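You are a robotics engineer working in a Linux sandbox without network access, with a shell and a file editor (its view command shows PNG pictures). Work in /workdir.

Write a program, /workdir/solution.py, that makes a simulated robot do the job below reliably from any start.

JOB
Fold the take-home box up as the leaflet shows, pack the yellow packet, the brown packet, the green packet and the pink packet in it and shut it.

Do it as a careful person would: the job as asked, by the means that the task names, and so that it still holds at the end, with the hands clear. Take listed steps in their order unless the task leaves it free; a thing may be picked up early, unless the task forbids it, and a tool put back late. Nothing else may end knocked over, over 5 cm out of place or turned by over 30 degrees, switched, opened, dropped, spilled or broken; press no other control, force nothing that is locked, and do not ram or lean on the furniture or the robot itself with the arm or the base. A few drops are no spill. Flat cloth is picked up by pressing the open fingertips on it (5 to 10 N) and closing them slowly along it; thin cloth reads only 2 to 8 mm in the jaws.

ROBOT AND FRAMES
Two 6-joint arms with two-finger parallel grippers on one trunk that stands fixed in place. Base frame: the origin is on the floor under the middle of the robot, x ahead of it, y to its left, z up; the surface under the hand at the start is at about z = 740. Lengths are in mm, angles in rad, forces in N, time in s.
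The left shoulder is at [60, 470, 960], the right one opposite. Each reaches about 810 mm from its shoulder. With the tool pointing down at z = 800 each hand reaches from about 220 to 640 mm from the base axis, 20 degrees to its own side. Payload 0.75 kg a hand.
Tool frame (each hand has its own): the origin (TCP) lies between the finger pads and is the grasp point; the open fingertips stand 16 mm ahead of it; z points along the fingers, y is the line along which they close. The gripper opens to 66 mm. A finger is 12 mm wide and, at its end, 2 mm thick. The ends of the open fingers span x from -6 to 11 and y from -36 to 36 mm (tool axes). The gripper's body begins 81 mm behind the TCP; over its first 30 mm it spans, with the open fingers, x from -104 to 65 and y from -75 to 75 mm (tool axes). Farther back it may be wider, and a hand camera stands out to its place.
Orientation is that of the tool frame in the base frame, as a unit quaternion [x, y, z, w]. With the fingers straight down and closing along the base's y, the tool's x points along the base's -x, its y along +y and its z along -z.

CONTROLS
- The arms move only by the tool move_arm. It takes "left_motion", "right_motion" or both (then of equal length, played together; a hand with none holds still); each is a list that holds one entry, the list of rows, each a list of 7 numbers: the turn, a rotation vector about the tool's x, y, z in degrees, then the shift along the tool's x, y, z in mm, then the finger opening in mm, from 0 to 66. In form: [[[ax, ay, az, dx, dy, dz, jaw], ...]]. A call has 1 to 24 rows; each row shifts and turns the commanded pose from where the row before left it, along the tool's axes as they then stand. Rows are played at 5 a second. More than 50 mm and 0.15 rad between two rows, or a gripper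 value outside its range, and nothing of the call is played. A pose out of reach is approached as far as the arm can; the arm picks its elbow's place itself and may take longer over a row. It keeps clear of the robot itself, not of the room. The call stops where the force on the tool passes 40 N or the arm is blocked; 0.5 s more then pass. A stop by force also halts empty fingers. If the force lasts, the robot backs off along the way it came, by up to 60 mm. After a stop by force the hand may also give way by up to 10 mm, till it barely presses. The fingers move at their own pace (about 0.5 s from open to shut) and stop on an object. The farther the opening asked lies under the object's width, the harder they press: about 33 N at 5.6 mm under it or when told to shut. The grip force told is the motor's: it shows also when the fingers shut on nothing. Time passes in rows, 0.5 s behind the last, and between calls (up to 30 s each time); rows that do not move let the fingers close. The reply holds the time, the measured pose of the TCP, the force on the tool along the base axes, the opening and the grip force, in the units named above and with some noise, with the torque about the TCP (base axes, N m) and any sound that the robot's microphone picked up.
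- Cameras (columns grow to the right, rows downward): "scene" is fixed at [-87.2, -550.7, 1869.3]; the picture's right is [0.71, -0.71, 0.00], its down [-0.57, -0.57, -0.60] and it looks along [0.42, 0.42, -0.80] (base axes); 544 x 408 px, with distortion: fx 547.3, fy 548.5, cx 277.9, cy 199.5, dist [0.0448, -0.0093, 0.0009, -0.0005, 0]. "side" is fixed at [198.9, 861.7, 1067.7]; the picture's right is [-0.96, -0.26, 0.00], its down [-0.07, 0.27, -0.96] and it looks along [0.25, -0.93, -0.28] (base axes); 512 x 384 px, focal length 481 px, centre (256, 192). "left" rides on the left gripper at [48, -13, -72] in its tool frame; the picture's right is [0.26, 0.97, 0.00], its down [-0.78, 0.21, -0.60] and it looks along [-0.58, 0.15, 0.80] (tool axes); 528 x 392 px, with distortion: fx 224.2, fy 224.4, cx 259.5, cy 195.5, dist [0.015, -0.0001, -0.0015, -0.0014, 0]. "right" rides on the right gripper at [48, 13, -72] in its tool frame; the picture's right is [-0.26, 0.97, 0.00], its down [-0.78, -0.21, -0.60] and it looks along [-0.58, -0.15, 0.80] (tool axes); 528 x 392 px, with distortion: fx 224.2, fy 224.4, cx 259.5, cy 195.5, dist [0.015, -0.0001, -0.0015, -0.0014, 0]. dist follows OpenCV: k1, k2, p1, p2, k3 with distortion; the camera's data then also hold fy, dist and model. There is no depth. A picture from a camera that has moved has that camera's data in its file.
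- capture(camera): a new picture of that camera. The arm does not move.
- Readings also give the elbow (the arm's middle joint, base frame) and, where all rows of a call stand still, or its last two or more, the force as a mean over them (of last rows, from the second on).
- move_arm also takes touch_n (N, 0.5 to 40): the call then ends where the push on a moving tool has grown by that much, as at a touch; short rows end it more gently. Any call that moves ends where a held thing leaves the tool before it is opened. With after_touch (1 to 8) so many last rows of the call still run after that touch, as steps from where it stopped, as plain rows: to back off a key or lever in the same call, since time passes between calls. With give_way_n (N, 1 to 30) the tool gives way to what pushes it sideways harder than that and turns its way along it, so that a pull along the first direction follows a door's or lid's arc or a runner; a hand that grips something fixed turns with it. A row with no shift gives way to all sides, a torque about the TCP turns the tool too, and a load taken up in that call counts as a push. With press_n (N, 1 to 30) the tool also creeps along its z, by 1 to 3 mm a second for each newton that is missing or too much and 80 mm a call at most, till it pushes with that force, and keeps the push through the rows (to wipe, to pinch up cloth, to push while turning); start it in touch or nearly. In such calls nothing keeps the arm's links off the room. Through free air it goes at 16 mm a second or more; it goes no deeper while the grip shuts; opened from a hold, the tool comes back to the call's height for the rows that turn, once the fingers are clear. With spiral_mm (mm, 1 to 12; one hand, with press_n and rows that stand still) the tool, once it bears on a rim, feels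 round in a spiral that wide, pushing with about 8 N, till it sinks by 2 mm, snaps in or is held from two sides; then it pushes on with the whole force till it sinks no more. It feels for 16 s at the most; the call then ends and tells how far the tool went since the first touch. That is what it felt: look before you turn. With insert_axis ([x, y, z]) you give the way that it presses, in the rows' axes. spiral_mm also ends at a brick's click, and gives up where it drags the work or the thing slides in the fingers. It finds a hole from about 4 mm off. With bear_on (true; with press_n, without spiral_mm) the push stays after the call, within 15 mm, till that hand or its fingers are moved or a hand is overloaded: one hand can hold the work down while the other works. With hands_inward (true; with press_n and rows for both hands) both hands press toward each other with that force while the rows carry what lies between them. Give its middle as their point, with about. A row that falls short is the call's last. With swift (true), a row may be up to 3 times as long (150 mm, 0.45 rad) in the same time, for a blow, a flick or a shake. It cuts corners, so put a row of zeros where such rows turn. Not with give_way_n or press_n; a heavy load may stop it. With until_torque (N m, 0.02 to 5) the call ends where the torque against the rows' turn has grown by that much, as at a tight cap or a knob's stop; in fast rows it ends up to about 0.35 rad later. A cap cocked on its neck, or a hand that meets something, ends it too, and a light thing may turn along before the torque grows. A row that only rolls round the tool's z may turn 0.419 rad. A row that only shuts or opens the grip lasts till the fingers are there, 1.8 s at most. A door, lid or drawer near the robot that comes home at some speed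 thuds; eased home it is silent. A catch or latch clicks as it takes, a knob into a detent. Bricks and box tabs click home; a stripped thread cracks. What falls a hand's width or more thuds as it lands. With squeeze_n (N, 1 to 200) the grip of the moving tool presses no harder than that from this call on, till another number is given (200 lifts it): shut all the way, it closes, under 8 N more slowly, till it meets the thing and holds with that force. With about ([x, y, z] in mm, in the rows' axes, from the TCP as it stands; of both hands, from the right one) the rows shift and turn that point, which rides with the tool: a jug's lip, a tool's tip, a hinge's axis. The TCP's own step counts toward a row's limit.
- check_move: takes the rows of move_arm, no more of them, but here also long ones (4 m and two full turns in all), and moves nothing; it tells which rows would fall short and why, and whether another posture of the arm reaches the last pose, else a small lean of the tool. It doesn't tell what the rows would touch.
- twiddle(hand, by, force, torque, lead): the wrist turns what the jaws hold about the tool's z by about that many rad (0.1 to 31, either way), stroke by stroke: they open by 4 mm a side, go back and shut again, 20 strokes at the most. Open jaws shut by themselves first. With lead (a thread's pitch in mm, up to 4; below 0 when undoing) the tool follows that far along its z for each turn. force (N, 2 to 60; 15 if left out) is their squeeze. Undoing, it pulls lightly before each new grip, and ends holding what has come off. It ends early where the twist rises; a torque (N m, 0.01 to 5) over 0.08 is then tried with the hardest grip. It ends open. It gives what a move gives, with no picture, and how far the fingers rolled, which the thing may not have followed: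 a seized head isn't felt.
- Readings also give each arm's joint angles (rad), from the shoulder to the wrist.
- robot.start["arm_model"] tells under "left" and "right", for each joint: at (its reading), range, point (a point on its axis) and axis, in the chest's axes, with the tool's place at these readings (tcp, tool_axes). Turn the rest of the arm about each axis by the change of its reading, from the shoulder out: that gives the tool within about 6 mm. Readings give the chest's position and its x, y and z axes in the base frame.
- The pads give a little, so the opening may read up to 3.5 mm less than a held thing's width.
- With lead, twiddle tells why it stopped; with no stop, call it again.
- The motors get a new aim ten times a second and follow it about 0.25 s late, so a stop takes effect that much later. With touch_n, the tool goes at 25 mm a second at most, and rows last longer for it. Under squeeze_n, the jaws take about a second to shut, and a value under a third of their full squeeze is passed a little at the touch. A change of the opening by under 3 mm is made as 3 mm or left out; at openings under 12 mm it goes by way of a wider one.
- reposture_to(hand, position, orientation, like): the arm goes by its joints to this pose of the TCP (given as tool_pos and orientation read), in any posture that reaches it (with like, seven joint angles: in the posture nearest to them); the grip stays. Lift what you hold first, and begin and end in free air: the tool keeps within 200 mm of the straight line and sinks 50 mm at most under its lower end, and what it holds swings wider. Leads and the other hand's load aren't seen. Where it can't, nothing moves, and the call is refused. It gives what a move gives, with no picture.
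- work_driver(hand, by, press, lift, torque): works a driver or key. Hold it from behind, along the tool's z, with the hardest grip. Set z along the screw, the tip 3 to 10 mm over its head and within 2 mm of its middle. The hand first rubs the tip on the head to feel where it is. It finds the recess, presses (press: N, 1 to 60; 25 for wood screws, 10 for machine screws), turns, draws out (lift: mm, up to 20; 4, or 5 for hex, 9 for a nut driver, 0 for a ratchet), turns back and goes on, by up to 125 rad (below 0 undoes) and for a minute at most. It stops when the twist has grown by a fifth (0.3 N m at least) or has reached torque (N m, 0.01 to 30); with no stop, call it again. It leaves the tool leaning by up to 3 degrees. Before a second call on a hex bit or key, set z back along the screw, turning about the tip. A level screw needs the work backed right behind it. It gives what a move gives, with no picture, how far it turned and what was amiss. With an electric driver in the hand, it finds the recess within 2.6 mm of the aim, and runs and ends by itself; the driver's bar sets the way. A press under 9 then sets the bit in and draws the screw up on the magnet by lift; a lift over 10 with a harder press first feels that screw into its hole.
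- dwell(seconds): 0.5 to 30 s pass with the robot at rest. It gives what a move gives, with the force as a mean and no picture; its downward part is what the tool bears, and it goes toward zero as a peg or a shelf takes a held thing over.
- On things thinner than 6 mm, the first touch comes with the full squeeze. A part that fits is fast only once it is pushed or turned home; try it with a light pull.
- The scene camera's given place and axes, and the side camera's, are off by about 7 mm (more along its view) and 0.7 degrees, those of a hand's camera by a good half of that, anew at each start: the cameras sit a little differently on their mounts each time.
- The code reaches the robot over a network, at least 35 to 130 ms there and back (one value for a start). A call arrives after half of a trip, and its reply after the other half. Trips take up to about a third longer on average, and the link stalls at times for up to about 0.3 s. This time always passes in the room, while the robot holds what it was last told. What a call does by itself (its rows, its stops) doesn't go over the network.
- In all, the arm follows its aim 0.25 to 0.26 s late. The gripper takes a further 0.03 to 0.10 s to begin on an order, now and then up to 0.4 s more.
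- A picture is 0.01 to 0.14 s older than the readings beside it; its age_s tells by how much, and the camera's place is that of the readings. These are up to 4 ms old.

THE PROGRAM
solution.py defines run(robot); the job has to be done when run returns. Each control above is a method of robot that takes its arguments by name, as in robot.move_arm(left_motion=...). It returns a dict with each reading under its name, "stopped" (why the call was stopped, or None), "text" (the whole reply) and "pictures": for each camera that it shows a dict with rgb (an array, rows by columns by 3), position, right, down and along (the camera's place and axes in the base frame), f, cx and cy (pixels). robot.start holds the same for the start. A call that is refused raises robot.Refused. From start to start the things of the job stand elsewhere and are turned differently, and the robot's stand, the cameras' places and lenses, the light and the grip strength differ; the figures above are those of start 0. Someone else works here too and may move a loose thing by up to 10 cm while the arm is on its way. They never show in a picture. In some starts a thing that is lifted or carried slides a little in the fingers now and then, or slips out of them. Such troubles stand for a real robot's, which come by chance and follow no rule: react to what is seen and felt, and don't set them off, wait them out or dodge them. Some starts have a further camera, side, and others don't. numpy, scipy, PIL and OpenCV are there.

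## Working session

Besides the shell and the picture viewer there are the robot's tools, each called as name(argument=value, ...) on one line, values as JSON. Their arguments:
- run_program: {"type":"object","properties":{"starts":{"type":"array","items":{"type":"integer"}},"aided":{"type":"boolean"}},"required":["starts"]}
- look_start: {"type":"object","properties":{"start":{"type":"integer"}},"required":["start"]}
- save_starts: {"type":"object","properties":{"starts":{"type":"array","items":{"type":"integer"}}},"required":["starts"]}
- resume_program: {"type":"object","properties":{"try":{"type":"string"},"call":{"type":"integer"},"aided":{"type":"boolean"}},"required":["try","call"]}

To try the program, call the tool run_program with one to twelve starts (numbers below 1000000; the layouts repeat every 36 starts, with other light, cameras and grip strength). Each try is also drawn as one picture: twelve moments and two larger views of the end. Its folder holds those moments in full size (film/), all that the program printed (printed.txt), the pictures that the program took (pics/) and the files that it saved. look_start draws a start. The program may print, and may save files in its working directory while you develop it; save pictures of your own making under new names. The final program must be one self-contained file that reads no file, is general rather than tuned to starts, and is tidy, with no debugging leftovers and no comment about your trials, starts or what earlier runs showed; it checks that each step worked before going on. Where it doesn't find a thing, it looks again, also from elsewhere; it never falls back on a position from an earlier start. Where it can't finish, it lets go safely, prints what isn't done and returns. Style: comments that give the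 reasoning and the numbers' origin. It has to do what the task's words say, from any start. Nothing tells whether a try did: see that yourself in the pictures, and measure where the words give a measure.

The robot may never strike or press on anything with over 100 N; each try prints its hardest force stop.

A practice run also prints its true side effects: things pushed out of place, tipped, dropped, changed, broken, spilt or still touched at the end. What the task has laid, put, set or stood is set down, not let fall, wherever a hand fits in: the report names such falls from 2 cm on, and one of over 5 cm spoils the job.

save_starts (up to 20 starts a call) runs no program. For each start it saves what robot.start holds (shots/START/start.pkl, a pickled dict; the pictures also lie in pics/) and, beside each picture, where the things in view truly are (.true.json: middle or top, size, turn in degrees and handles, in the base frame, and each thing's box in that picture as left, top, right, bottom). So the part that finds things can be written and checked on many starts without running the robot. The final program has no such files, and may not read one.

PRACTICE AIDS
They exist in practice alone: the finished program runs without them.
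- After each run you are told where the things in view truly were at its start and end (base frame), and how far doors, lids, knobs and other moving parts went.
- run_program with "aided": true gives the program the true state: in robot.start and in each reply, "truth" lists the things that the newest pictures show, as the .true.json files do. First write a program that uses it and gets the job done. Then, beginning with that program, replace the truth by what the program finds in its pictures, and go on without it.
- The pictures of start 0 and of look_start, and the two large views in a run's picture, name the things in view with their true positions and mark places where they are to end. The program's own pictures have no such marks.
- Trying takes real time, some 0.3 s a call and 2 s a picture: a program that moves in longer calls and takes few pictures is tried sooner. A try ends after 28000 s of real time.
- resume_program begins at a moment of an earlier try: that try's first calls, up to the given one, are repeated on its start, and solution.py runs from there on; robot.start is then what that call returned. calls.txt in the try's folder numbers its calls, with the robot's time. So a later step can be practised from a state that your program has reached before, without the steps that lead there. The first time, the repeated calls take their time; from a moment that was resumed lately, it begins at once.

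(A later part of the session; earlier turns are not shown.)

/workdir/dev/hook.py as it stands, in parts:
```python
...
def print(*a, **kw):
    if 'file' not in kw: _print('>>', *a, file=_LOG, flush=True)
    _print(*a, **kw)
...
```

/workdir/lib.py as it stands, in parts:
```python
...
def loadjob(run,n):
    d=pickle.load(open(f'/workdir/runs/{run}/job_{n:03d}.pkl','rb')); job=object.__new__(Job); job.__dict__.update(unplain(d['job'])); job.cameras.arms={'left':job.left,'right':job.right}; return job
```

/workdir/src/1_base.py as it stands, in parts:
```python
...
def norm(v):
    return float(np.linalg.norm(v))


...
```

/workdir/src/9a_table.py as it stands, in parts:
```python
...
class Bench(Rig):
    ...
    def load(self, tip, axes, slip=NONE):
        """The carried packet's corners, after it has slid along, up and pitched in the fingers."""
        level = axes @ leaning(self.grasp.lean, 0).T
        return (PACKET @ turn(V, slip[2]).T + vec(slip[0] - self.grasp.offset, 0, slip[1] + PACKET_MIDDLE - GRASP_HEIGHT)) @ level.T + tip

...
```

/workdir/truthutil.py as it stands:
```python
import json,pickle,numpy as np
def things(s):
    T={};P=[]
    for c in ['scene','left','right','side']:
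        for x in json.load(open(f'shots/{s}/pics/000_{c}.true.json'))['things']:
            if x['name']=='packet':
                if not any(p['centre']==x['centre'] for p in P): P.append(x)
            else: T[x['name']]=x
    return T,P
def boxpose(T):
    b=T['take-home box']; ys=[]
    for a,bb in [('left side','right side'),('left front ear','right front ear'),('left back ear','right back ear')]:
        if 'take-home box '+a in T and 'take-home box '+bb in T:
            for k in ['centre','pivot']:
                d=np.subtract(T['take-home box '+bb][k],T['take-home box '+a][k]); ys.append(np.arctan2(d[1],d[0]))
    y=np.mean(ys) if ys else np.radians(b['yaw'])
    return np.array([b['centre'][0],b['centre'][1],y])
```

```bash
cd /workdir && python3 lg.py 063_start6 | cut -c1-200; grep -h "!!\|MISS\|GAP" runs/063_start{0,6,8}/log.txt | cut -c1-230
```

```text
STEP call 0 t0 find the things 
  SURVEY [503.1 228.7 20.3] [-5.9 -0.3 -0.3] table [249 -330] leaflet [685 146 2] {'yellow': '[383 -195 77]', 'brown': '[517 -49 43]', 'green': '[654 -215 104]', 'pink': '[509 -179 146]'} sightings 8
STEP call 14 t18 move the yellow packet aside 
  SLIP 27 [3.77 -5.39 0.76] [0.71] Grasp(lean=10, skew=0, tilt=0, offset=0)
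STEP call 29 t44 move the pink packet aside 
  SLIP 42 [2.03 -1.01 -0.64] [0.79] Grasp(lean=10, skew=0, tilt=0, offset=0)
STEP call 44 t68 move the brown packet aside 
  SLIP 57 [-1.78 4.10 22.04] [0.63] Grasp(lean=10, skew=-12, tilt=0, offset=0)
STEP call 59 t95 slide the box into reach 
  LOOK 65 q=0.85 [503.2 229.2 20.3] err[-5.8 0.2 -0.4] 
  LOOK 74 q=0.83 [401.4 23.3 3.8] err[-4.6 -0.7 -0.3] 
STEP call 74 t120 slide the box into reach 
  LOOK 78 q=0.85 [401.3 23.3 3.8] err[-4.7 -0.7 -0.2] 
  LOOK 86 q=0.79 [376.8 1.9 1.5] err[-5.2 -1.1 -0.4] 
STEP call 86 t131 calibrate the arms 
STEP call 96 t140 fold the far side up 
  LOOK 102 q=0.74 [376.5 1.2 1.8] err[-4.5 -0.8 -0.1] 
  LOOK 114 q=0.75 [375.8 1.0 1.8] err[-4.2 -0.0 -0.1] fs=14(18)
STEP call 114 t168 fold the far side up 
  LOOK 127 q=0.75 [375.5 0.7 2.1] err[-4.5 -0.3 -0.1] fs=92 ffe=-38 fbe=-38
STEP call 127 t188 fold the near side up 
  LOOK 139 q=0.75 [376.5 -0.4 2.1] err[-4.5 0.6 -0.1] ns=22
STEP call 139 t207 fold the near side up 
  LOOK 152 q=0.73 [375.9 -0.8 1.9] err[-5.1 0.2 0.0] ns=92 nfe=-38 nbe=-38
STEP call 152 t228 fold the far back ear in 
  LOOK 159 q=0.78 [376.3 -1.1 1.8] err[-4.7 -0.1 -0.0] 
  LOOK 172 q=0.79 [376.3 -1.2 1.9] err[-3.7 -0.2 0.0] fs=88 fbe=84
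STEP call 172 t267 fold the near back ear in 
  LOOK 184 q=0.79 [373.7 -1.4 3.0] err[-5.3 -0.4 -0.1] nbe=85
STEP call 184 t294 fold the far front ear in 
  LOOK 192 q=0.82 [374.7 -2.1 3.3] err[-4.3 -0.1 0.1] 
  LOOK 205 q=0.75 [374.7 -2.1 3.3] err[-4.3 -1.1 0.2] nfe=-42? ffe=85
  LOOK 208 q=0.78 [374.2 -1.8 3.2] err[-4.8 -0.8 0.1] 
  LOOK 211 q=0.76 [374.4 -1.7 3.3] err[-4.6 -0.7 0.2] 
STEP call 211 t342 fold the near front ear in 
  LOOK 223 q=0.68 [374.3 -2.1 3.1] err[-3.7 -1.1 -0.0] nfe=86
STEP call 223 t368 fold the front wall 
  LOOK 230 q=0.72 [374.4 -1.7 3.1] err[-3.6 -0.7 0.3] 
  LOOK 243 q=0.81 [373.9 -0.0 3.4] err[-4.1 -0.0 -0.1] fw=6(-0) wt=7(19)* iw=7(4)
STEP call 243 t396 fold the front wall 
  LOOK 250 q=0.77 [373.7 0.3 3.4] err[-4.3 0.3 -0.0] fw=41(39) wt=9(20)*
STEP call 250 t410 fold the front wall 
     !! 259 stopped in row 3 (right hand): the held thing left the tool; the commanded pose is now the measured one ['stopped in r
     !! 266 None ['heard: click, click']
  LOOK 275 q=0.65 [374.0 1.7 3.8] err[-5.0 0.7 0.0] fw=89 wt=95(80)* iw=95(99)
STEP call 275 t448 slide the tray into reach 
  LOOK 287 q=0.67 [390.5 -70.9 0.9] err[-4.5 1.1 -0.1] wt=95(81)*
STEP call 287 t469 fold the far wing up 
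  LOOK 293 q=0.77 [390.3 -71.9 0.9] err[-3.7 0.1 0.1] 
  LOOK 305 q=0.69 [389.4 -73.3 1.0] err[-4.6 -0.3 0.1] fwg=16
  LOOK 308 q=0.68 [388.7 -73.0 0.8] err[-5.3 0.0 0.0] 
  LOOK 311 q=0.67 [389.8 -73.4 1.1] err[-4.2 -0.4 0.3] 
STEP call 311 t498 fold the far wing up 
  LOOK 324 q=0.78 [389.4 -73.3 1.1] err[-4.6 -0.3 0.3] fwg=91(94)
STEP call 324 t518 fold the near wing up 
     !! 329 stopped in row 3 (left hand): the force on the tool passed its limit at 40 N (the readings are from after the stop); t
>> Trouble when trying to fold the near wing up: stopped in row 3 (left hand): the force on the tool passed its limit at 40 N (the readings are from after the stop); the commanded pose is now the meas
  LOOK 340 q=0.62 [390.0 -73.2 1.0] err[-4.0 0.8 0.1] wt=95(81)* nwg=6?
STEP call 340 t537 fold the near wing up 
  LOOK 346 q=0.79 [389.1 -75.2 0.9] err[-3.9 -0.2 0.1] 
  LOOK 359 q=0.80 [387.2 -77.6 0.2] err[-4.8 0.4 0.3] nwg=23
STEP call 359 t565 fold the near wing up 
  LOOK 371 q=0.76 [386.6 -77.9 -0.1] err[-4.4 0.1 0.0] nwg=93
STEP call 371 t584 fold the flap up 
  LOOK 384 q=0.78 [387.0 -76.6 -0.2] err[-4.0 1.4 0.0] fl=30(27)
STEP call 384 t606 fold the flap up 
  LOOK 396 q=0.78 [386.8 -76.7 -0.2] err[-4.2 1.3 -0.0] fl=58
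STEP call 396 t627 raise the lid 
  LOOK 403 q=0.76 [386.9 -76.4 -0.2] err[-4.1 0.6 0.1] wt=95(81)*
  LOOK 414 q=0.71 [387.4 -78.1 -0.1] err[-3.6 -0.1 0.3] wt=95(81)* bw=17
STEP call 414 t656 raise the lid 
  LOOK 423 q=0.73 [386.8 -78.0 0.1] err[-4.2 0.0 0.1] wt=95(81)* bw=39 l=7?
STEP call 423 t678 pack the yellow packet 
  LOOK 429 q=0.65 [386.2 -77.7 0.0] err[-4.8 0.3 0.0] wt=95(81)*
  LOOK 441 q=0.74 [385.8 -78.8 -0.0] err[-5.2 -0.8 -0.0] wt=95(81)*
  SLIP 444 [5.81 -7.19 0.06] [0.68] Grasp(lean=10, skew=0, tilt=0, offset=0)
  LOOK 451 q=0.65 [387.5 -77.5 0.1] err[-4.5 0.5 0.1] wt=95(81)*
STEP call 451 t716 pack the brown packet 
  LOOK 464 q=0.75 [386.6 -78.8 0.0] err[-5.4 -0.8 0.0] wt=96(81)*
  SLIP 467 [1.01 -1.58 0.75] [0.68] Grasp(lean=10, skew=0, tilt=0, offset=0)
  LOOK 474 q=0.68 [387.4 -77.5 0.1] err[-4.6 0.5 0.1] wt=96(81)*
STEP call 474 t747 pack the green packet 
  SLIP 491 [1.91 7.40 12.15] [0.79] Grasp(lean=30, skew=-34, tilt=0, offset=0)
STEP call 493 t772 pack the green packet 
  LOOK 505 q=0.67 [387.5 -77.5 0.1] err[-4.5 0.5 0.1] wt=96(81)* fwg=95?
  SLIP 508 [-2.78 -0.15 -4.56] [0.81] Grasp(lean=20, skew=0, tilt=0, offset=0)
  LOOK 514 q=0.69 [387.4 -77.6 0.0] err[-4.6 0.4 0.0] wt=96(81)*
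STEP call 514 t791 pack the pink packet 
     !! 523 stopped in row 1 (right hand): the held thing left the tool; the commanded pose is now the measured one ['stopped in r
>> Trouble when trying to pack the pink packet: stopped in row 1 (right hand): the held thing left the tool; the commanded pose is now the measured one
  LOOK 530 q=0.65 [388.0 -77.1 0.2] err[-4.0 0.9 0.5] wt=95(81)*
STEP call 530 t816 pack the pink packet 
  LOOK 542 q=0.71 [386.3 -78.9 -0.1] err[-5.7 -0.9 -0.1] fs=92 wt=95(81)*
  SLIP 545 [1.28 -1.04 1.60] [0.77] Grasp(lean=10, skew=0, tilt=0, offset=0)
  LOOK 552 q=0.64 [383.7 -77.0 0.7] err[-4.3 1.0 0.1] wt=95(81)*
STEP call 552 t846 shut the lid 
  LOOK 566 q=0.48 [382.7 -76.6 0.6] err[-5.3 1.4 -0.0] wt=96(82)* bw=98(91)* l=58(67)*
STEP call 581 t920 see whether the lid is shut 
  LOOK 587 q=0.77 [382.5 -77.9 0.7] err[-2.5 0.1 0.4] wt=96(82)* bw=88 l=92(95) fl=58(84)*
STEP call 587 t928 None 
>> The box is folded, packed and shut.
>> calls 591 t935 steps 37 last: None | T[385 -78 0] ns=90 nfe=90 nbe=89 fs=90 ffe=90 fbe=89 fw=89 wt=82 iw=97 bw=87 l=95 nwg=93 fwg=93 fl=84
     !! 210 stopped in row 3 (right hand): the held thing left the tool; the commanded pose is now the measured one ['stopped in row 3 (right hand): the held thing left the tool; the commanded pose is now the measured one']
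     !! 218 None ['heard: click, click']
     !! 259 stopped in row 3 (right hand): the held thing left the tool; the commanded pose is now the measured one ['stopped in row 3 (right hand): the held thing left the tool; the commanded pose is now the measured one']
     !! 266 None ['heard: click, click']
     !! 329 stopped in row 3 (left hand): the force on the tool passed its limit at 40 N (the readings are from after the stop); the commanded pose is now the measured one ['stopped in row 3 (left hand): the force on the tool pass
     !! 523 stopped in row 1 (right hand): the held thing left the tool; the commanded pose is now the measured one ['stopped in row 1 (right hand): the held thing left the tool; the commanded pose is now the measured one']
     GAP 80 (9.9, 'f+', 'cam', 14)
     !! 227 stopped in row 3 (right hand): the held thing left the tool; the commanded pose is now the measured one ['stopped in row 3 (right hand): the held thing left the tool; the commanded pose is now the measured one']
     !! 235 None ['heard: click, click']
     MISS 414 right 27 [570 -194 868]
```

```bash
cd /workdir && cat > t23.py <<'EOF'
import pickle, glob, sys, numpy as np
np.set_printoptions(suppress=True, linewidth=200, precision=1)
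for f in sorted(glob.glob(f'runs/{sys.argv[1]}*/free.pkl')):
    D = pickle.load(open(f, 'rb'))
    if len(D) < 60: continue
    print(f, len(D), 'tip err rms', np.sqrt(np.mean([d['err']**2 for d in D], 0)), 'max', np.abs([d['err'] for d in D]).max(0))
    for arm in ('left', 'right'):
        E = [d for d in D if d['arm'] == arm and np.linalg.norm(d['push']) < .1]
        need = np.array([(d['wanted'] - d['joints'] + d['lag']) * 1000 for d in E]); S = np.array([d['sense'] for d in E])
        up = [np.median(need[S[:, j] > .99, j]) for j in range(6)]; dn = [np.median(need[S[:, j] < -.99, j]) for j in range(6)]
        sd = [np.std(np.r_[need[S[:, j] > .99, j] - up[j], need[S[:, j] < -.99, j] - dn[j]]) for j in range(6)]
        print('  ', arm, len(E), 'middle', (np.array(up) + dn) / 2, 'half', (np.array(up) - dn) / 2, 'sd', np.array(sd))
EOF
python3 t23.py 063
```

```text
runs/063_start0/free.pkl 141 tip err rms [1.2 1.3 1.3] max [4.  4.2 4.1]
   left 67 middle [-0.4  2.4  2.6 -5.  -7.   0.7] half [-0.3  0.7  1.2 -2.7 -0.2  0.2] sd [ 3.5  2.8  5.5 10.4  4.  10. ]
   right 74 middle [ 1.2 -2.8  4.2 -3.4 -4.7  1. ] half [-0.5 -0.4 -0.1 -2.4  0.3 -0. ] sd [2.1 3.7 6.1 7.9 5.1 7. ]
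runs/063_start6/free.pkl 176 tip err rms [1.8 1.7 2.5] max [ 7.   4.9 12.8]
   left 76 middle [ 0.4 -0.7 -0.4 -6.2 -4.9  3.1] half [-1.3  1.3  1.9 -2.   2.2  0.4] sd [ 4.7  4.8  5.5 10.8  4.8 11.2]
   right 100 middle [ 0.2  2.1  3.2 -2.2 -4.   0.3] half [ 0.1 -1.4  0.6 -1.5  2.4  0.7] sd [ 3.2  6.9 10.8 11.1  7.8  9.3]
runs/063_start8/free.pkl 146 tip err rms [2.6 2.2 6.4] max [17.9  8.4 73.2]
   left 67 middle [-0.9  1.7  2.3 -5.9 -5.8  1.4] half [-0.2  2.2  2.  -3.7  2.8  1.6] sd [ 5.3  4.8  7.4 10.7  5.4 10.3]
   right 79 middle [ 0.4 -0.6  2.   2.5 -5.8  1.1] half [-0.7  0.9  0.9 -1.9 -1.1 -0.3] sd [ 3.   8.8 24.7  8.3 13.5  7.5]
```

```bash
cd /workdir && python3 lg.py 063_start6 324 352 | grep -v PACKET| cut -c1-190; python3 lg.py 063_start6 514 531 | cut -c1-190;  python3 lg.py 063_start6 423 446 | cut -c1-190; python3 lg.py 063_start8 410 420 | cut -c1-190
```

```text
  LOOK 324 q=0.78 [389.4 -73.3 1.1] err[-4.6 -0.3 0.3] fwg=91(94)
STEP call 324 t518 fold the near wing up 
325 t520 prise:1594 L[-93 217 75]d[3 0 -1]F[0 0 1]w66   
326 t522 prise:1595 L[-94 216 19]d[2 -1 4]F[1 -1 2]w66   
327 t523 prise:1596 L[-97 220 7]d[-1 3 1]F[-4 9 20]w66   
328 t524 prise:1605 L[-95 220 7]d[-6 3 0]F[-17 9 20]w66 T[394 -74 1]  
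     !! 329 stopped in row 3 (left hand): the force on the tool passed its limit at 40 N (the readings are from after the stop); t
329 t526 prise:1606 L[-90 218 7]d[-1 1 0]F[0 0 1]w66 R[3 205 7]d[0 -1 1]F[-4 -6 1]w0   
>> Trouble when trying to fold the near wing up: stopped in row 3 (left hand): the force on the tool passed its limit at 40 N (the readings are from after the stop); the commanded pose is no
330 t527 withdraw:2163 R[3 205 4]d[0 -2 -2]F[-1 1 14]w0   
331 t528 withdraw:2167    
332 t529 withdraw:2169 L[-96 241 52]d[-1 5 -2]F[2 -3 -3]w66   
333 t530 withdraw:2170 L[-95 239 106]d[0 3 -4]F[0 1 -3]w66   
334 t532 withdraw:2167 R[6 210 14]d[4 3 8]F[-1 -1 -2]w0   
335 t533 withdraw:2169 R[9 177 50]d[8 0 4]F[4 5 -2]w0   
336 t534 withdraw:2170 L[-95 238 109]d[1 3 -1]F[1 -1 -3]w66 R[4 174 113]d[3 -3 3]F[0 1 -2]w0   
337 t537 stand_by:1314    
  LOOK 340 q=0.62 [390.0 -73.2 1.0] err[-4.0 0.8 0.1] wt=95(81)* nwg=6?
STEP call 340 t537 fold the near wing up 
341 t539 raise_flap:1698 L[1 348 131]d[1 -3 0]F[0 0 1]w66   
342 t542 hold:1097 R[0 207 99]d[0 3 3]F[-5 -7 2]w0   
343 t544 hold:1098 R[-1 205 21]d[-1 1 3]F[-5 -6 3]w0   
344 t546 hold:1099 R[0 203 4]d[-1 -1 -2]F[7 13 18]w0 T[393 -75 1]  
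  LOOK 346 q=0.79 [389.1 -75.2 0.9] err[-3.9 -0.2 0.1] 
347 t549 prise:1594 L[-95 217 79]d[1 0 3]F[0 -1 2]w66   
348 t550 prise:1595 L[-95 218 16]d[1 0 1]F[0 0 1]w66 T[393 -76 1]  
349 t552 prise:1596 L[-98 219 7]d[-2 1 1]F[-1 5 15]w66   
350 t553 prise:1605 L[-94 218 7]d[-5 0 0]F[-16 8 17]w66   
351 t554 prise:1606 L[-89 217 7]d[-1 0 1]F[-24 9 14]w66 R[-1 205 4]d[-2 -1 -2]F[12 5 20]w0   
352 t558 prise:1611 L[-83 218 24]d[-2 1 -5]F[-19 0 -2]w66 T[392 -77 0] nwg=28 
  LOOK 514 q=0.69 [387.4 -77.6 0.0] err[-4.6 0.4 0.0] wt=96(81)*
  PACKET 514 green [367 -78 90] 0.94 err[-5 0 -0] z15 tilt0
  PACKET 514 pink [520 -189 45] 0.95 err[-5 1 -0] z12 tilt0
  PACKET 514 yellow [443 -77 90] 0.77 err[-6 -1 -0] z15 tilt0
  PACKET 514 brown [406 -76 90] 0.87 err[-5 -1 -0] z15 tilt0
  PACKET 514 green [368 -79 90] 0.91 err[-4 -1 -0] z15 tilt0
  PACKET 514 pink [518 -189 45] 0.13 err[-7 1 0] z12 tilt0
STEP call 514 t791 pack the pink packet 
515 t797 travel:1418 R[142 -108 122]d[-1 -2 -6]F[-7 -5 -1]w66   
  PACKET 516 pink [527 -186 45] 1.01 err[2 4 0] z12 tilt0
517 t798 travel:1418 R[143 -106 58]d[3 2 -1]F[2 1 1]w66   
  PACKET 518 pink [519 -190 45] 0.83 err[-6 -0 0] z12 tilt0
519 t800 travel:1418 R[132 -112 43]d[0 1 4]F[9 6 -2]w63   
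520 t802 pick:1464 R[134 -112 8]d[2 1 -1]F[2 0 2]w63   
521 t806 pick:1466 R[131 -113 2]d[0 -1 -7]F[-3 -2 0]w32   
522 t807 bring:1474 R[130 -114 73]d[-1 -1 -1]F[2 1 -2]w27   P[7 -0 -60]/4/-2
     !! 523 stopped in row 1 (right hand): the held thing left the tool; the commanded pose is now the measured one ['stopped in r
523 t808 travel:1418 R[132 -113 76]d[189 -118 2]F[0 -1 0]w1   P[6 -1 -64]/0/-2
>> Trouble when trying to pack the pink packet: stopped in row 1 (right hand): the held thing left the tool; the commanded pose is now the measured one
524 t810 withdraw:2167    
525 t811 withdraw:2167    
526 t812 withdraw:2169 R[142 -111 128]d[2 -1 2]F[-9 -5 -1]w0   
527 t816 stand_by:1314  T[392 -78 -0]  
  LOOK 530 q=0.65 [388.0 -77.1 0.2] err[-4.0 0.9 0.5] wt=95(81)*
  PACKET 530 pink [521 -189 19] 0.96 err[-4 0 0] z12 tilt0
STEP call 530 t816 pack the pink packet 
531 t821 travel:1418 R[145 -107 128]d[1 1 0]F[-7 -4 0]w66 T[392 -78 0]  
  LOOK 423 q=0.73 [386.8 -78.0 0.1] err[-4.2 0.0 0.1] wt=95(81)* bw=39 l=7?
  PACKET 423 yellow [374 -239 168] 0.40 err[-7 -10 -12] z12 tilt0
  PACKET 423 brown [550 -239 60] 0.92 err[-6 7 5] z12 tilt0
  PACKET 423 green [654 -210 104] 0.93 err[-7 3 -0] z12 tilt0
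  PACKET 423 pink [520 -189 47] 0.92 err[-5 1 2] z12 tilt0
STEP call 423 t678 pack the yellow packet 
424 t683 stand_by:1314    
425 t685 watch:1322 R[0 7 72]d[0 2 -3]F[0 0 -3]w0   
426 t686 watch:1323 R[-3 -44 135]d[-3 -1 -3]F[0 0 -4]w66   
  LOOK 429 q=0.65 [386.2 -77.7 0.0] err[-4.8 0.3 0.0] wt=95(81)*
  PACKET 429 yellow [377 -228 1] 0.95 err[-4 1 1] z12 tilt0
  PACKET 429 brown [551 -243 57] 0.82 err[-5 3 2] z12 tilt0
  PACKET 429 green [654 -211 103] 0.94 err[-7 2 -1] z12 tilt0
  PACKET 429 pink [519 -188 45] 0.98 err[-6 2 0] z12 tilt0
430 t690 travel:1418 R[8 -152 127]d[2 0 -1]F[-4 -2 0]w66   
  PACKET 431 yellow [376 -228 0] 0.88 err[-5 1 0] z12 tilt0
432 t692 travel:1418 R[-10 -148 57]d[0 2 -2]F[1 0 1]w66   
  PACKET 433 yellow [376 -227 1] 0.85 err[-5 2 1] z12 tilt0
434 t693 travel:1418 R[-9 -149 39]d[1 0 0]F[1 1 1]w54   
435 t694 pick:1464 R[-10 -149 12]d[1 1 3]F[1 0 3]w54   
436 t698 pick:1466 R[-12 -149 11]d[-2 1 2]F[0 0 4]w29   
437 t699 bring:1474 R[-9 -150 77]d[1 0 3]F[0 -1 -2]w29   P[6 1 1]/1/0
438 t702 travel:1418 R[58 1 77]d[1 -4 3]F[-6 -7 -1]w29   P[3 -5 2]/0/0
  LOOK 441 q=0.74 [385.8 -78.8 -0.0] err[-5.2 -0.8 -0.0] wt=95(81)*
  PACKET 441 brown [505 -255 128] 0.16 err[-51 -9 73] z12 tilt0
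  PACKET 441 green [654 -211 103] 0.94 err[-7 2 -1] z12 tilt0
  PACKET 441 pink [518 -190 47] 0.23 err[-7 0 2] z12 tilt0
443 t704 set_down:1488 R[59 -2 46]d[2 -1 3]F[1 1 2]w29   P[2 -5 1]/0/0
444 t706 set_down:1489 R[57 1 15]d[0 2 2]F[1 2 2]w29   P[1 -5 1]/0/0
  SLIP 444 [5.81 -7.19 0.06] [0.68] Grasp(lean=10, skew=0, tilt=0, offset=0)
445 t708 let_go:1501 R[57 1 13]d[0 1 0]F[-4 -3 2]w36 T[392 -78 0]  P[2 -6 2]/0/0
446 t709 let_go:1503 R[57 0 81]d[0 1 1]F[-2 0 -3]w36   
410 t665 watch:1323    
  LOOK 413 q=0.71 [381.4 -73.5 -1.4] err[3.4 2.5 1.1] wt=95(87)*
  PACKET 413 brown [399 -74 89] 0.89 err[3 3 1] z15 tilt0
  PACKET 413 green [570 -202 90] 0.18 err[4 6 0] z12 tilt0
  PACKET 413 pink [487 -243 77] 0.26 err[4 6 3] z12 tilt0
  PACKET 413 yellow [435 -69 88] 0.73 err[1 3 -0] z15 tilt0
  PACKET 413 brown [399 -75 89] 0.87 err[3 2 1] z15 tilt0
  PACKET 413 green [566 -202 89] 0.17 err[0 6 -1] z12 tilt0
  PACKET 413 pink [483 -241 81] 0.18 err[-0 8 7] z12 tilt0
STEP call 413 t665 pack the green packet 
     MISS 414 right 27 [570 -194 868]
414 t672 travel:1418 R[169 -106 131]d[-22 10 3]F[-9 -5 -1]w66 T[378 -76 -2]  
415 t673 travel:1418 R[183 -120 126]d[-8 -4 -2]F[9 5 0]w66   
  PACKET 416 green [571 -201 90] 0.95 err[5 7 0] z12 tilt0
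417 t679 travel:1418 R[173 -131 145]d[-20 -8 86]F[1 0 0]w66   
418 t681 travel:1418 R[175 -132 132]d[-18 -9 73]F[5 3 -1]w66   
  PACKET 419 green [573 -200 90] 0.69 err[7 8 -0] z12 tilt0
420 t683 travel:1418 R[188 -123 30]d[-7 -1 -9]F[6 4 -2]w54   
```

```bash
cd /workdir && python3 - <<'EOF'
import pickle, numpy as np
np.set_printoptions(suppress=True, linewidth=200, precision=2)
D = pickle.load(open('runs/063_start8/free.pkl', 'rb'))
for d in D:
    if 405 < d['n'] < 428: print(d['n'], d['arm'], 'wanted', d['wanted'], 'joints', d['joints'], 'lag', d['lag']*1000, d['tip'], d['err'])
from lib import *
j = loadjob('063_start8', 413)
print(j.right.limits.T)
EOF
python3 lg.py 063_start8 420 436 | cut -c1-190 | grep -v PACKET
```

```text
410 right wanted [0.65 0.32 1.78 0.54 0.85 2.05] joints [0.64 0.32 1.78 0.55 0.85 2.04] lag [ 1.08 -1.19 11.12  3.25 -9.51  1.78] [ 380.17 -115.96  878.24] [-0.93  0.13 -0.39]
415 right wanted [ 0.52  1.07  0.41 -0.07  1.8  -0.99] joints [ 0.52  1.07  0.4  -0.07  1.8  -0.99] lag [  2.22  -1.54   9.37  -4.1  -10.54   7.3 ] [ 569.63 -194.11  867.94] [-8.26 -3.74 -1.88]
418 right wanted [0.38 1.19 0.06 0.25 2.06 2.1 ] joints [0.38 1.12 0.29 0.24 1.94 2.07] lag [  1.84  -6.83  21.96  -5.1  -13.96   2.58] [ 571.15 -201.31  799.  ] [-17.93  -8.44  73.19]
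420 right wanted [0.38 0.94 0.95 0.25 1.23 1.99] joints [0.38 0.96 0.95 0.26 1.25 2.01] lag [ 2.5  17.17 -2.04  0.16 10.04 25.72] [ 573.38 -199.83  779.  ] [-7.45 -0.86 -9.32]
424 right wanted [0.83 0.57 1.53 0.21 0.95 2.44] joints [0.84 0.56 1.54 0.21 0.95 2.44] lag [ 1.29  4.11 -1.71 -4.45 -6.25  7.18] [362.52 -68.08 814.  ] [-0.97  0.02  2.82]
[[-3.02 -1.79  0.06 -3.02 -1.8  -3.02]
 [ 3.02  1.19  3.08  3.02  2.17  3.02]]
420 t683 travel:1418 R[188 -123 30]d[-7 -1 -9]F[6 4 -2]w54   
421 t685 pick:1464 R[194 -119 11]d[0 3 2]F[1 0 2]w54   
422 t688 pick:1466 R[194 -121 9]d[-1 1 0]F[-2 -1 5]w29   
423 t690 bring:1474 R[195 -122 75]d[0 0 1]F[0 -1 -3]w29   P[10 -5 3]/0/-1
424 t692 travel:1418 R[-20 5 77]d[-1 0 3]F[4 6 -2]w29 T[378 -76 -3]  P[7 -2 3]/1/0
  LOOK 427 q=0.70 [381.4 -72.9 -1.4] err[3.4 3.1 1.1] wt=94(87)*
429 t693 set_down:1488 R[-20 8 45]d[-1 2 2]F[0 0 1]w29   P[7 -3 2]/0/0
430 t695 set_down:1489 R[-18 7 13]d[1 1 0]F[1 2 1]w29   P[6 -3 2]/1/0
  SLIP 430 [0.66 2.11 -0.86] [0.66] Grasp(lean=10, skew=0, tilt=0, offset=0)
431 t696 let_go:1501 R[-18 6 13]d[1 1 0]F[-2 -2 4]w36   P[6 -3 2]/0/0
432 t698 let_go:1503 R[-17 5 77]d[2 -1 -3]F[-1 0 -3]w36   
433 t699 watch:1323 R[4 -41 138]d[4 1 -1]F[5 3 -1]w66   
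  LOOK 436 q=0.73 [381.3 -73.5 -1.4] err[3.3 2.5 1.1] wt=94(87)*
STEP call 436 t699 pack the pink packet 
```

```bash
cd /workdir && for s in 0 1 2 4 5 6 8 10; do echo == $s; grep -A14 "STEP.*slide the box" runs/063_start$s/log.txt | grep -E "drag:1547|LOOK|hold:1099" | cut -c1-130 | head -3; grep -A22 "STEP.*slide the box" runs/063_start$s/log.txt | grep -E "LOOK" | sed -n 2p | cut -c1-100; done; sed -n 1,60p src/6_things.py | grep -n "def \|^[A-Z]" ; grep -n "def \|^[A-Z]" src/6_things.py
```

```text
== 0
  LOOK 35 q=0.89 cpu0.2 [435.6 76.5 -2.6] err[1.6 -3.5 -0.0]  
    38   65 hold:1099            L[4 75 3]d[-1 0 -2]F[6 -4 12]w66 T[434 80 -3]  
    39   69 drag:1547            L[-1 73 3]d[-5 -2 -2]F[2 8 14]w66 T[381 11 -2]  
  LOOK 43 q=0.87 cpu0.2 [382.3 6.8 -2.3] err[1.3 -3.2 -0.0]  
== 1
  LOOK 53 q=0.85 cpu0.2 [489.8 180.9 22.2] err[2.8 6.9 0.5]  
    56   97 hold:1099            L[2 75 2]d[-3 0 -3]F[6 -5 11]w66 T[487 174 22]  
    57  103 drag:1547            L[21 120 2]d[16 45 -3]F[-1 10 14]w66 T[431 62 13] nbe=1 
  LOOK 62 q=0.84 cpu0.5 [417.0 26.1 9.2] err[5.0 5.1 0.6]  
== 2
  LOOK 65 q=0.85 cpu0.2 [467.9 195.9 8.1] err[2.9 -5.1 -0.5]  
    68  104 hold:1099            L[1 77 3]d[-4 2 -1]F[5 -1 16]w66 T[465 201 9]  
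    69  110 drag:1547            L[21 121 3]d[16 46 -2]F[-0 10 15]w66 T[409 62 2]  
  LOOK 74 q=0.84 cpu0.2 [389.9 9.9 -0.8] err[0.9 -5.1 -0.7]  
== 4
  LOOK 36 q=0.80 cpu0.2 [409.6 22.6 -12.3] err[-0.4 4.6 0.3]  
    39   64 hold:1099            L[4 74 3]d[-1 -1 -1]F[8 -6 14]w66 T[410 18 -13]  
    40   67 drag:1547            L[-4 73 3]d[-9 -2 -1]F[1 4 6]w66 T[374 2 -11]  
  LOOK 44 q=0.80 cpu0.5 [374.3 6.7 -10.8] err[0.3 4.7 0.6]  
== 5
  LOOK 35 q=0.89 cpu0.2 [419.0 38.6 -19.0] err[-1.0 0.6 -0.2]  
    38   60 hold:1099            L[4 76 4]d[-1 1 -1]F[7 -2 16]w66 T[420 38 -19]  
    39   63 drag:1547            L[4 77 3]d[-1 2 -1]F[3 7 15]w66 T[375 10 -17]  
  LOOK 43 q=0.85 cpu0.4 [373.7 10.4 -16.8] err[-1.3 0.4 0.2]  
== 6
  LOOK 65 q=0.85 cpu0.2 [503.2 229.2 20.3] err[-5.8 0.2 -0.4]  
    68  109 hold:1099            L[4 72 5]d[-1 -3 0]F[5 -3 12]w66 T[508 229 21]  
    69  114 drag:1547            L[41 159 5]d[36 84 1]F[-1 11 18]w66 T[445 105 11] nbe=1 
  LOOK 74 q=0.83 cpu0.5 [401.4 23.3 3.8] err[-4.6 -0.7 -0.3]  
== 8
  LOOK 50 q=0.88 cpu0.2 [418.4 67.6 12.8] err[0.4 -1.4 0.5]  
    53   78 hold:1099            L[4 76 3]d[-1 1 -2]F[4 -7 17]w66 T[418 69 12]  
    54   81 drag:1547            L[1 74 3]d[-4 -1 -1]F[0 9 16]w66 T[384 8 3] nbe=1 
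  LOOK 58 q=0.89 cpu0.2 [384.3 6.1 3.1] err[0.3 -0.9 0.7]  
== 10
  LOOK 51 q=0.89 cpu0.2 [476.2 151.0 2.4] err[0.2 1.0 0.2]  
    54   87 hold:1099            L[2 76 4]d[-3 1 -1]F[3 -0 17]w66 T[476 150 2]  
    55   92 drag:1547            L[13 92 4]d[8 17 -1]F[1 9 14]w66 T[404 34 -0] nbe=1 
  LOOK 60 q=0.88 cpu0.2 [396.2 17.7 -0.7] err[0.2 -0.3 -0.1]  
5:COLOURS = ['yellow', 'brown', 'green', 'pink']      # in the order that the job names them
7:PACKET = np.array([(a * x, b * y, c * z) for x, y, z in ((50, 15, 6), (50, 9, 12), (68, 15, 1))
9:PACKET_MIDDLE = 12.0
10:LEAFLET_HALF, LEAFLET_SLANT = 210.0, vec(np.sin(0.63), 0, np.cos(0.63))     # A3, leaning back
13:def kinds(view):
26:def packet_votes(view, colour):
43:    def __init__(self, view, votes):
46:    def __call__(self, points):
5:COLOURS = ['yellow', 'brown', 'green', 'pink']      # in the order that the job names them
7:PACKET = np.array([(a * x, b * y, c * z) for x, y, z in ((50, 15, 6), (50, 9, 12), (68, 15, 1))
9:PACKET_MIDDLE = 12.0
10:LEAFLET_HALF, LEAFLET_SLANT = 210.0, vec(np.sin(0.63), 0, np.cos(0.63))     # A3, leaning back
13:def kinds(view):
26:def packet_votes(view, colour):
43:    def __init__(self, view, votes):
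46:    def __call__(self, points):
62:def climb(score, start, steps):
70:def fit_outline(shape, start, steps, outlines):
75:    def shares(x):
82:def packet_points(pose, floor=0.0):
86:def apart(pose, other):
91:def table_grid(xs, ys, height=0.0):
95:def find_packet(colour, views, near=None, floor=0.0):
116:def find_table(views, box):
133:def leaflet_points(pose, ups, count=2):
138:def find_leaflet(views, box):
148:    def score(pose):
```

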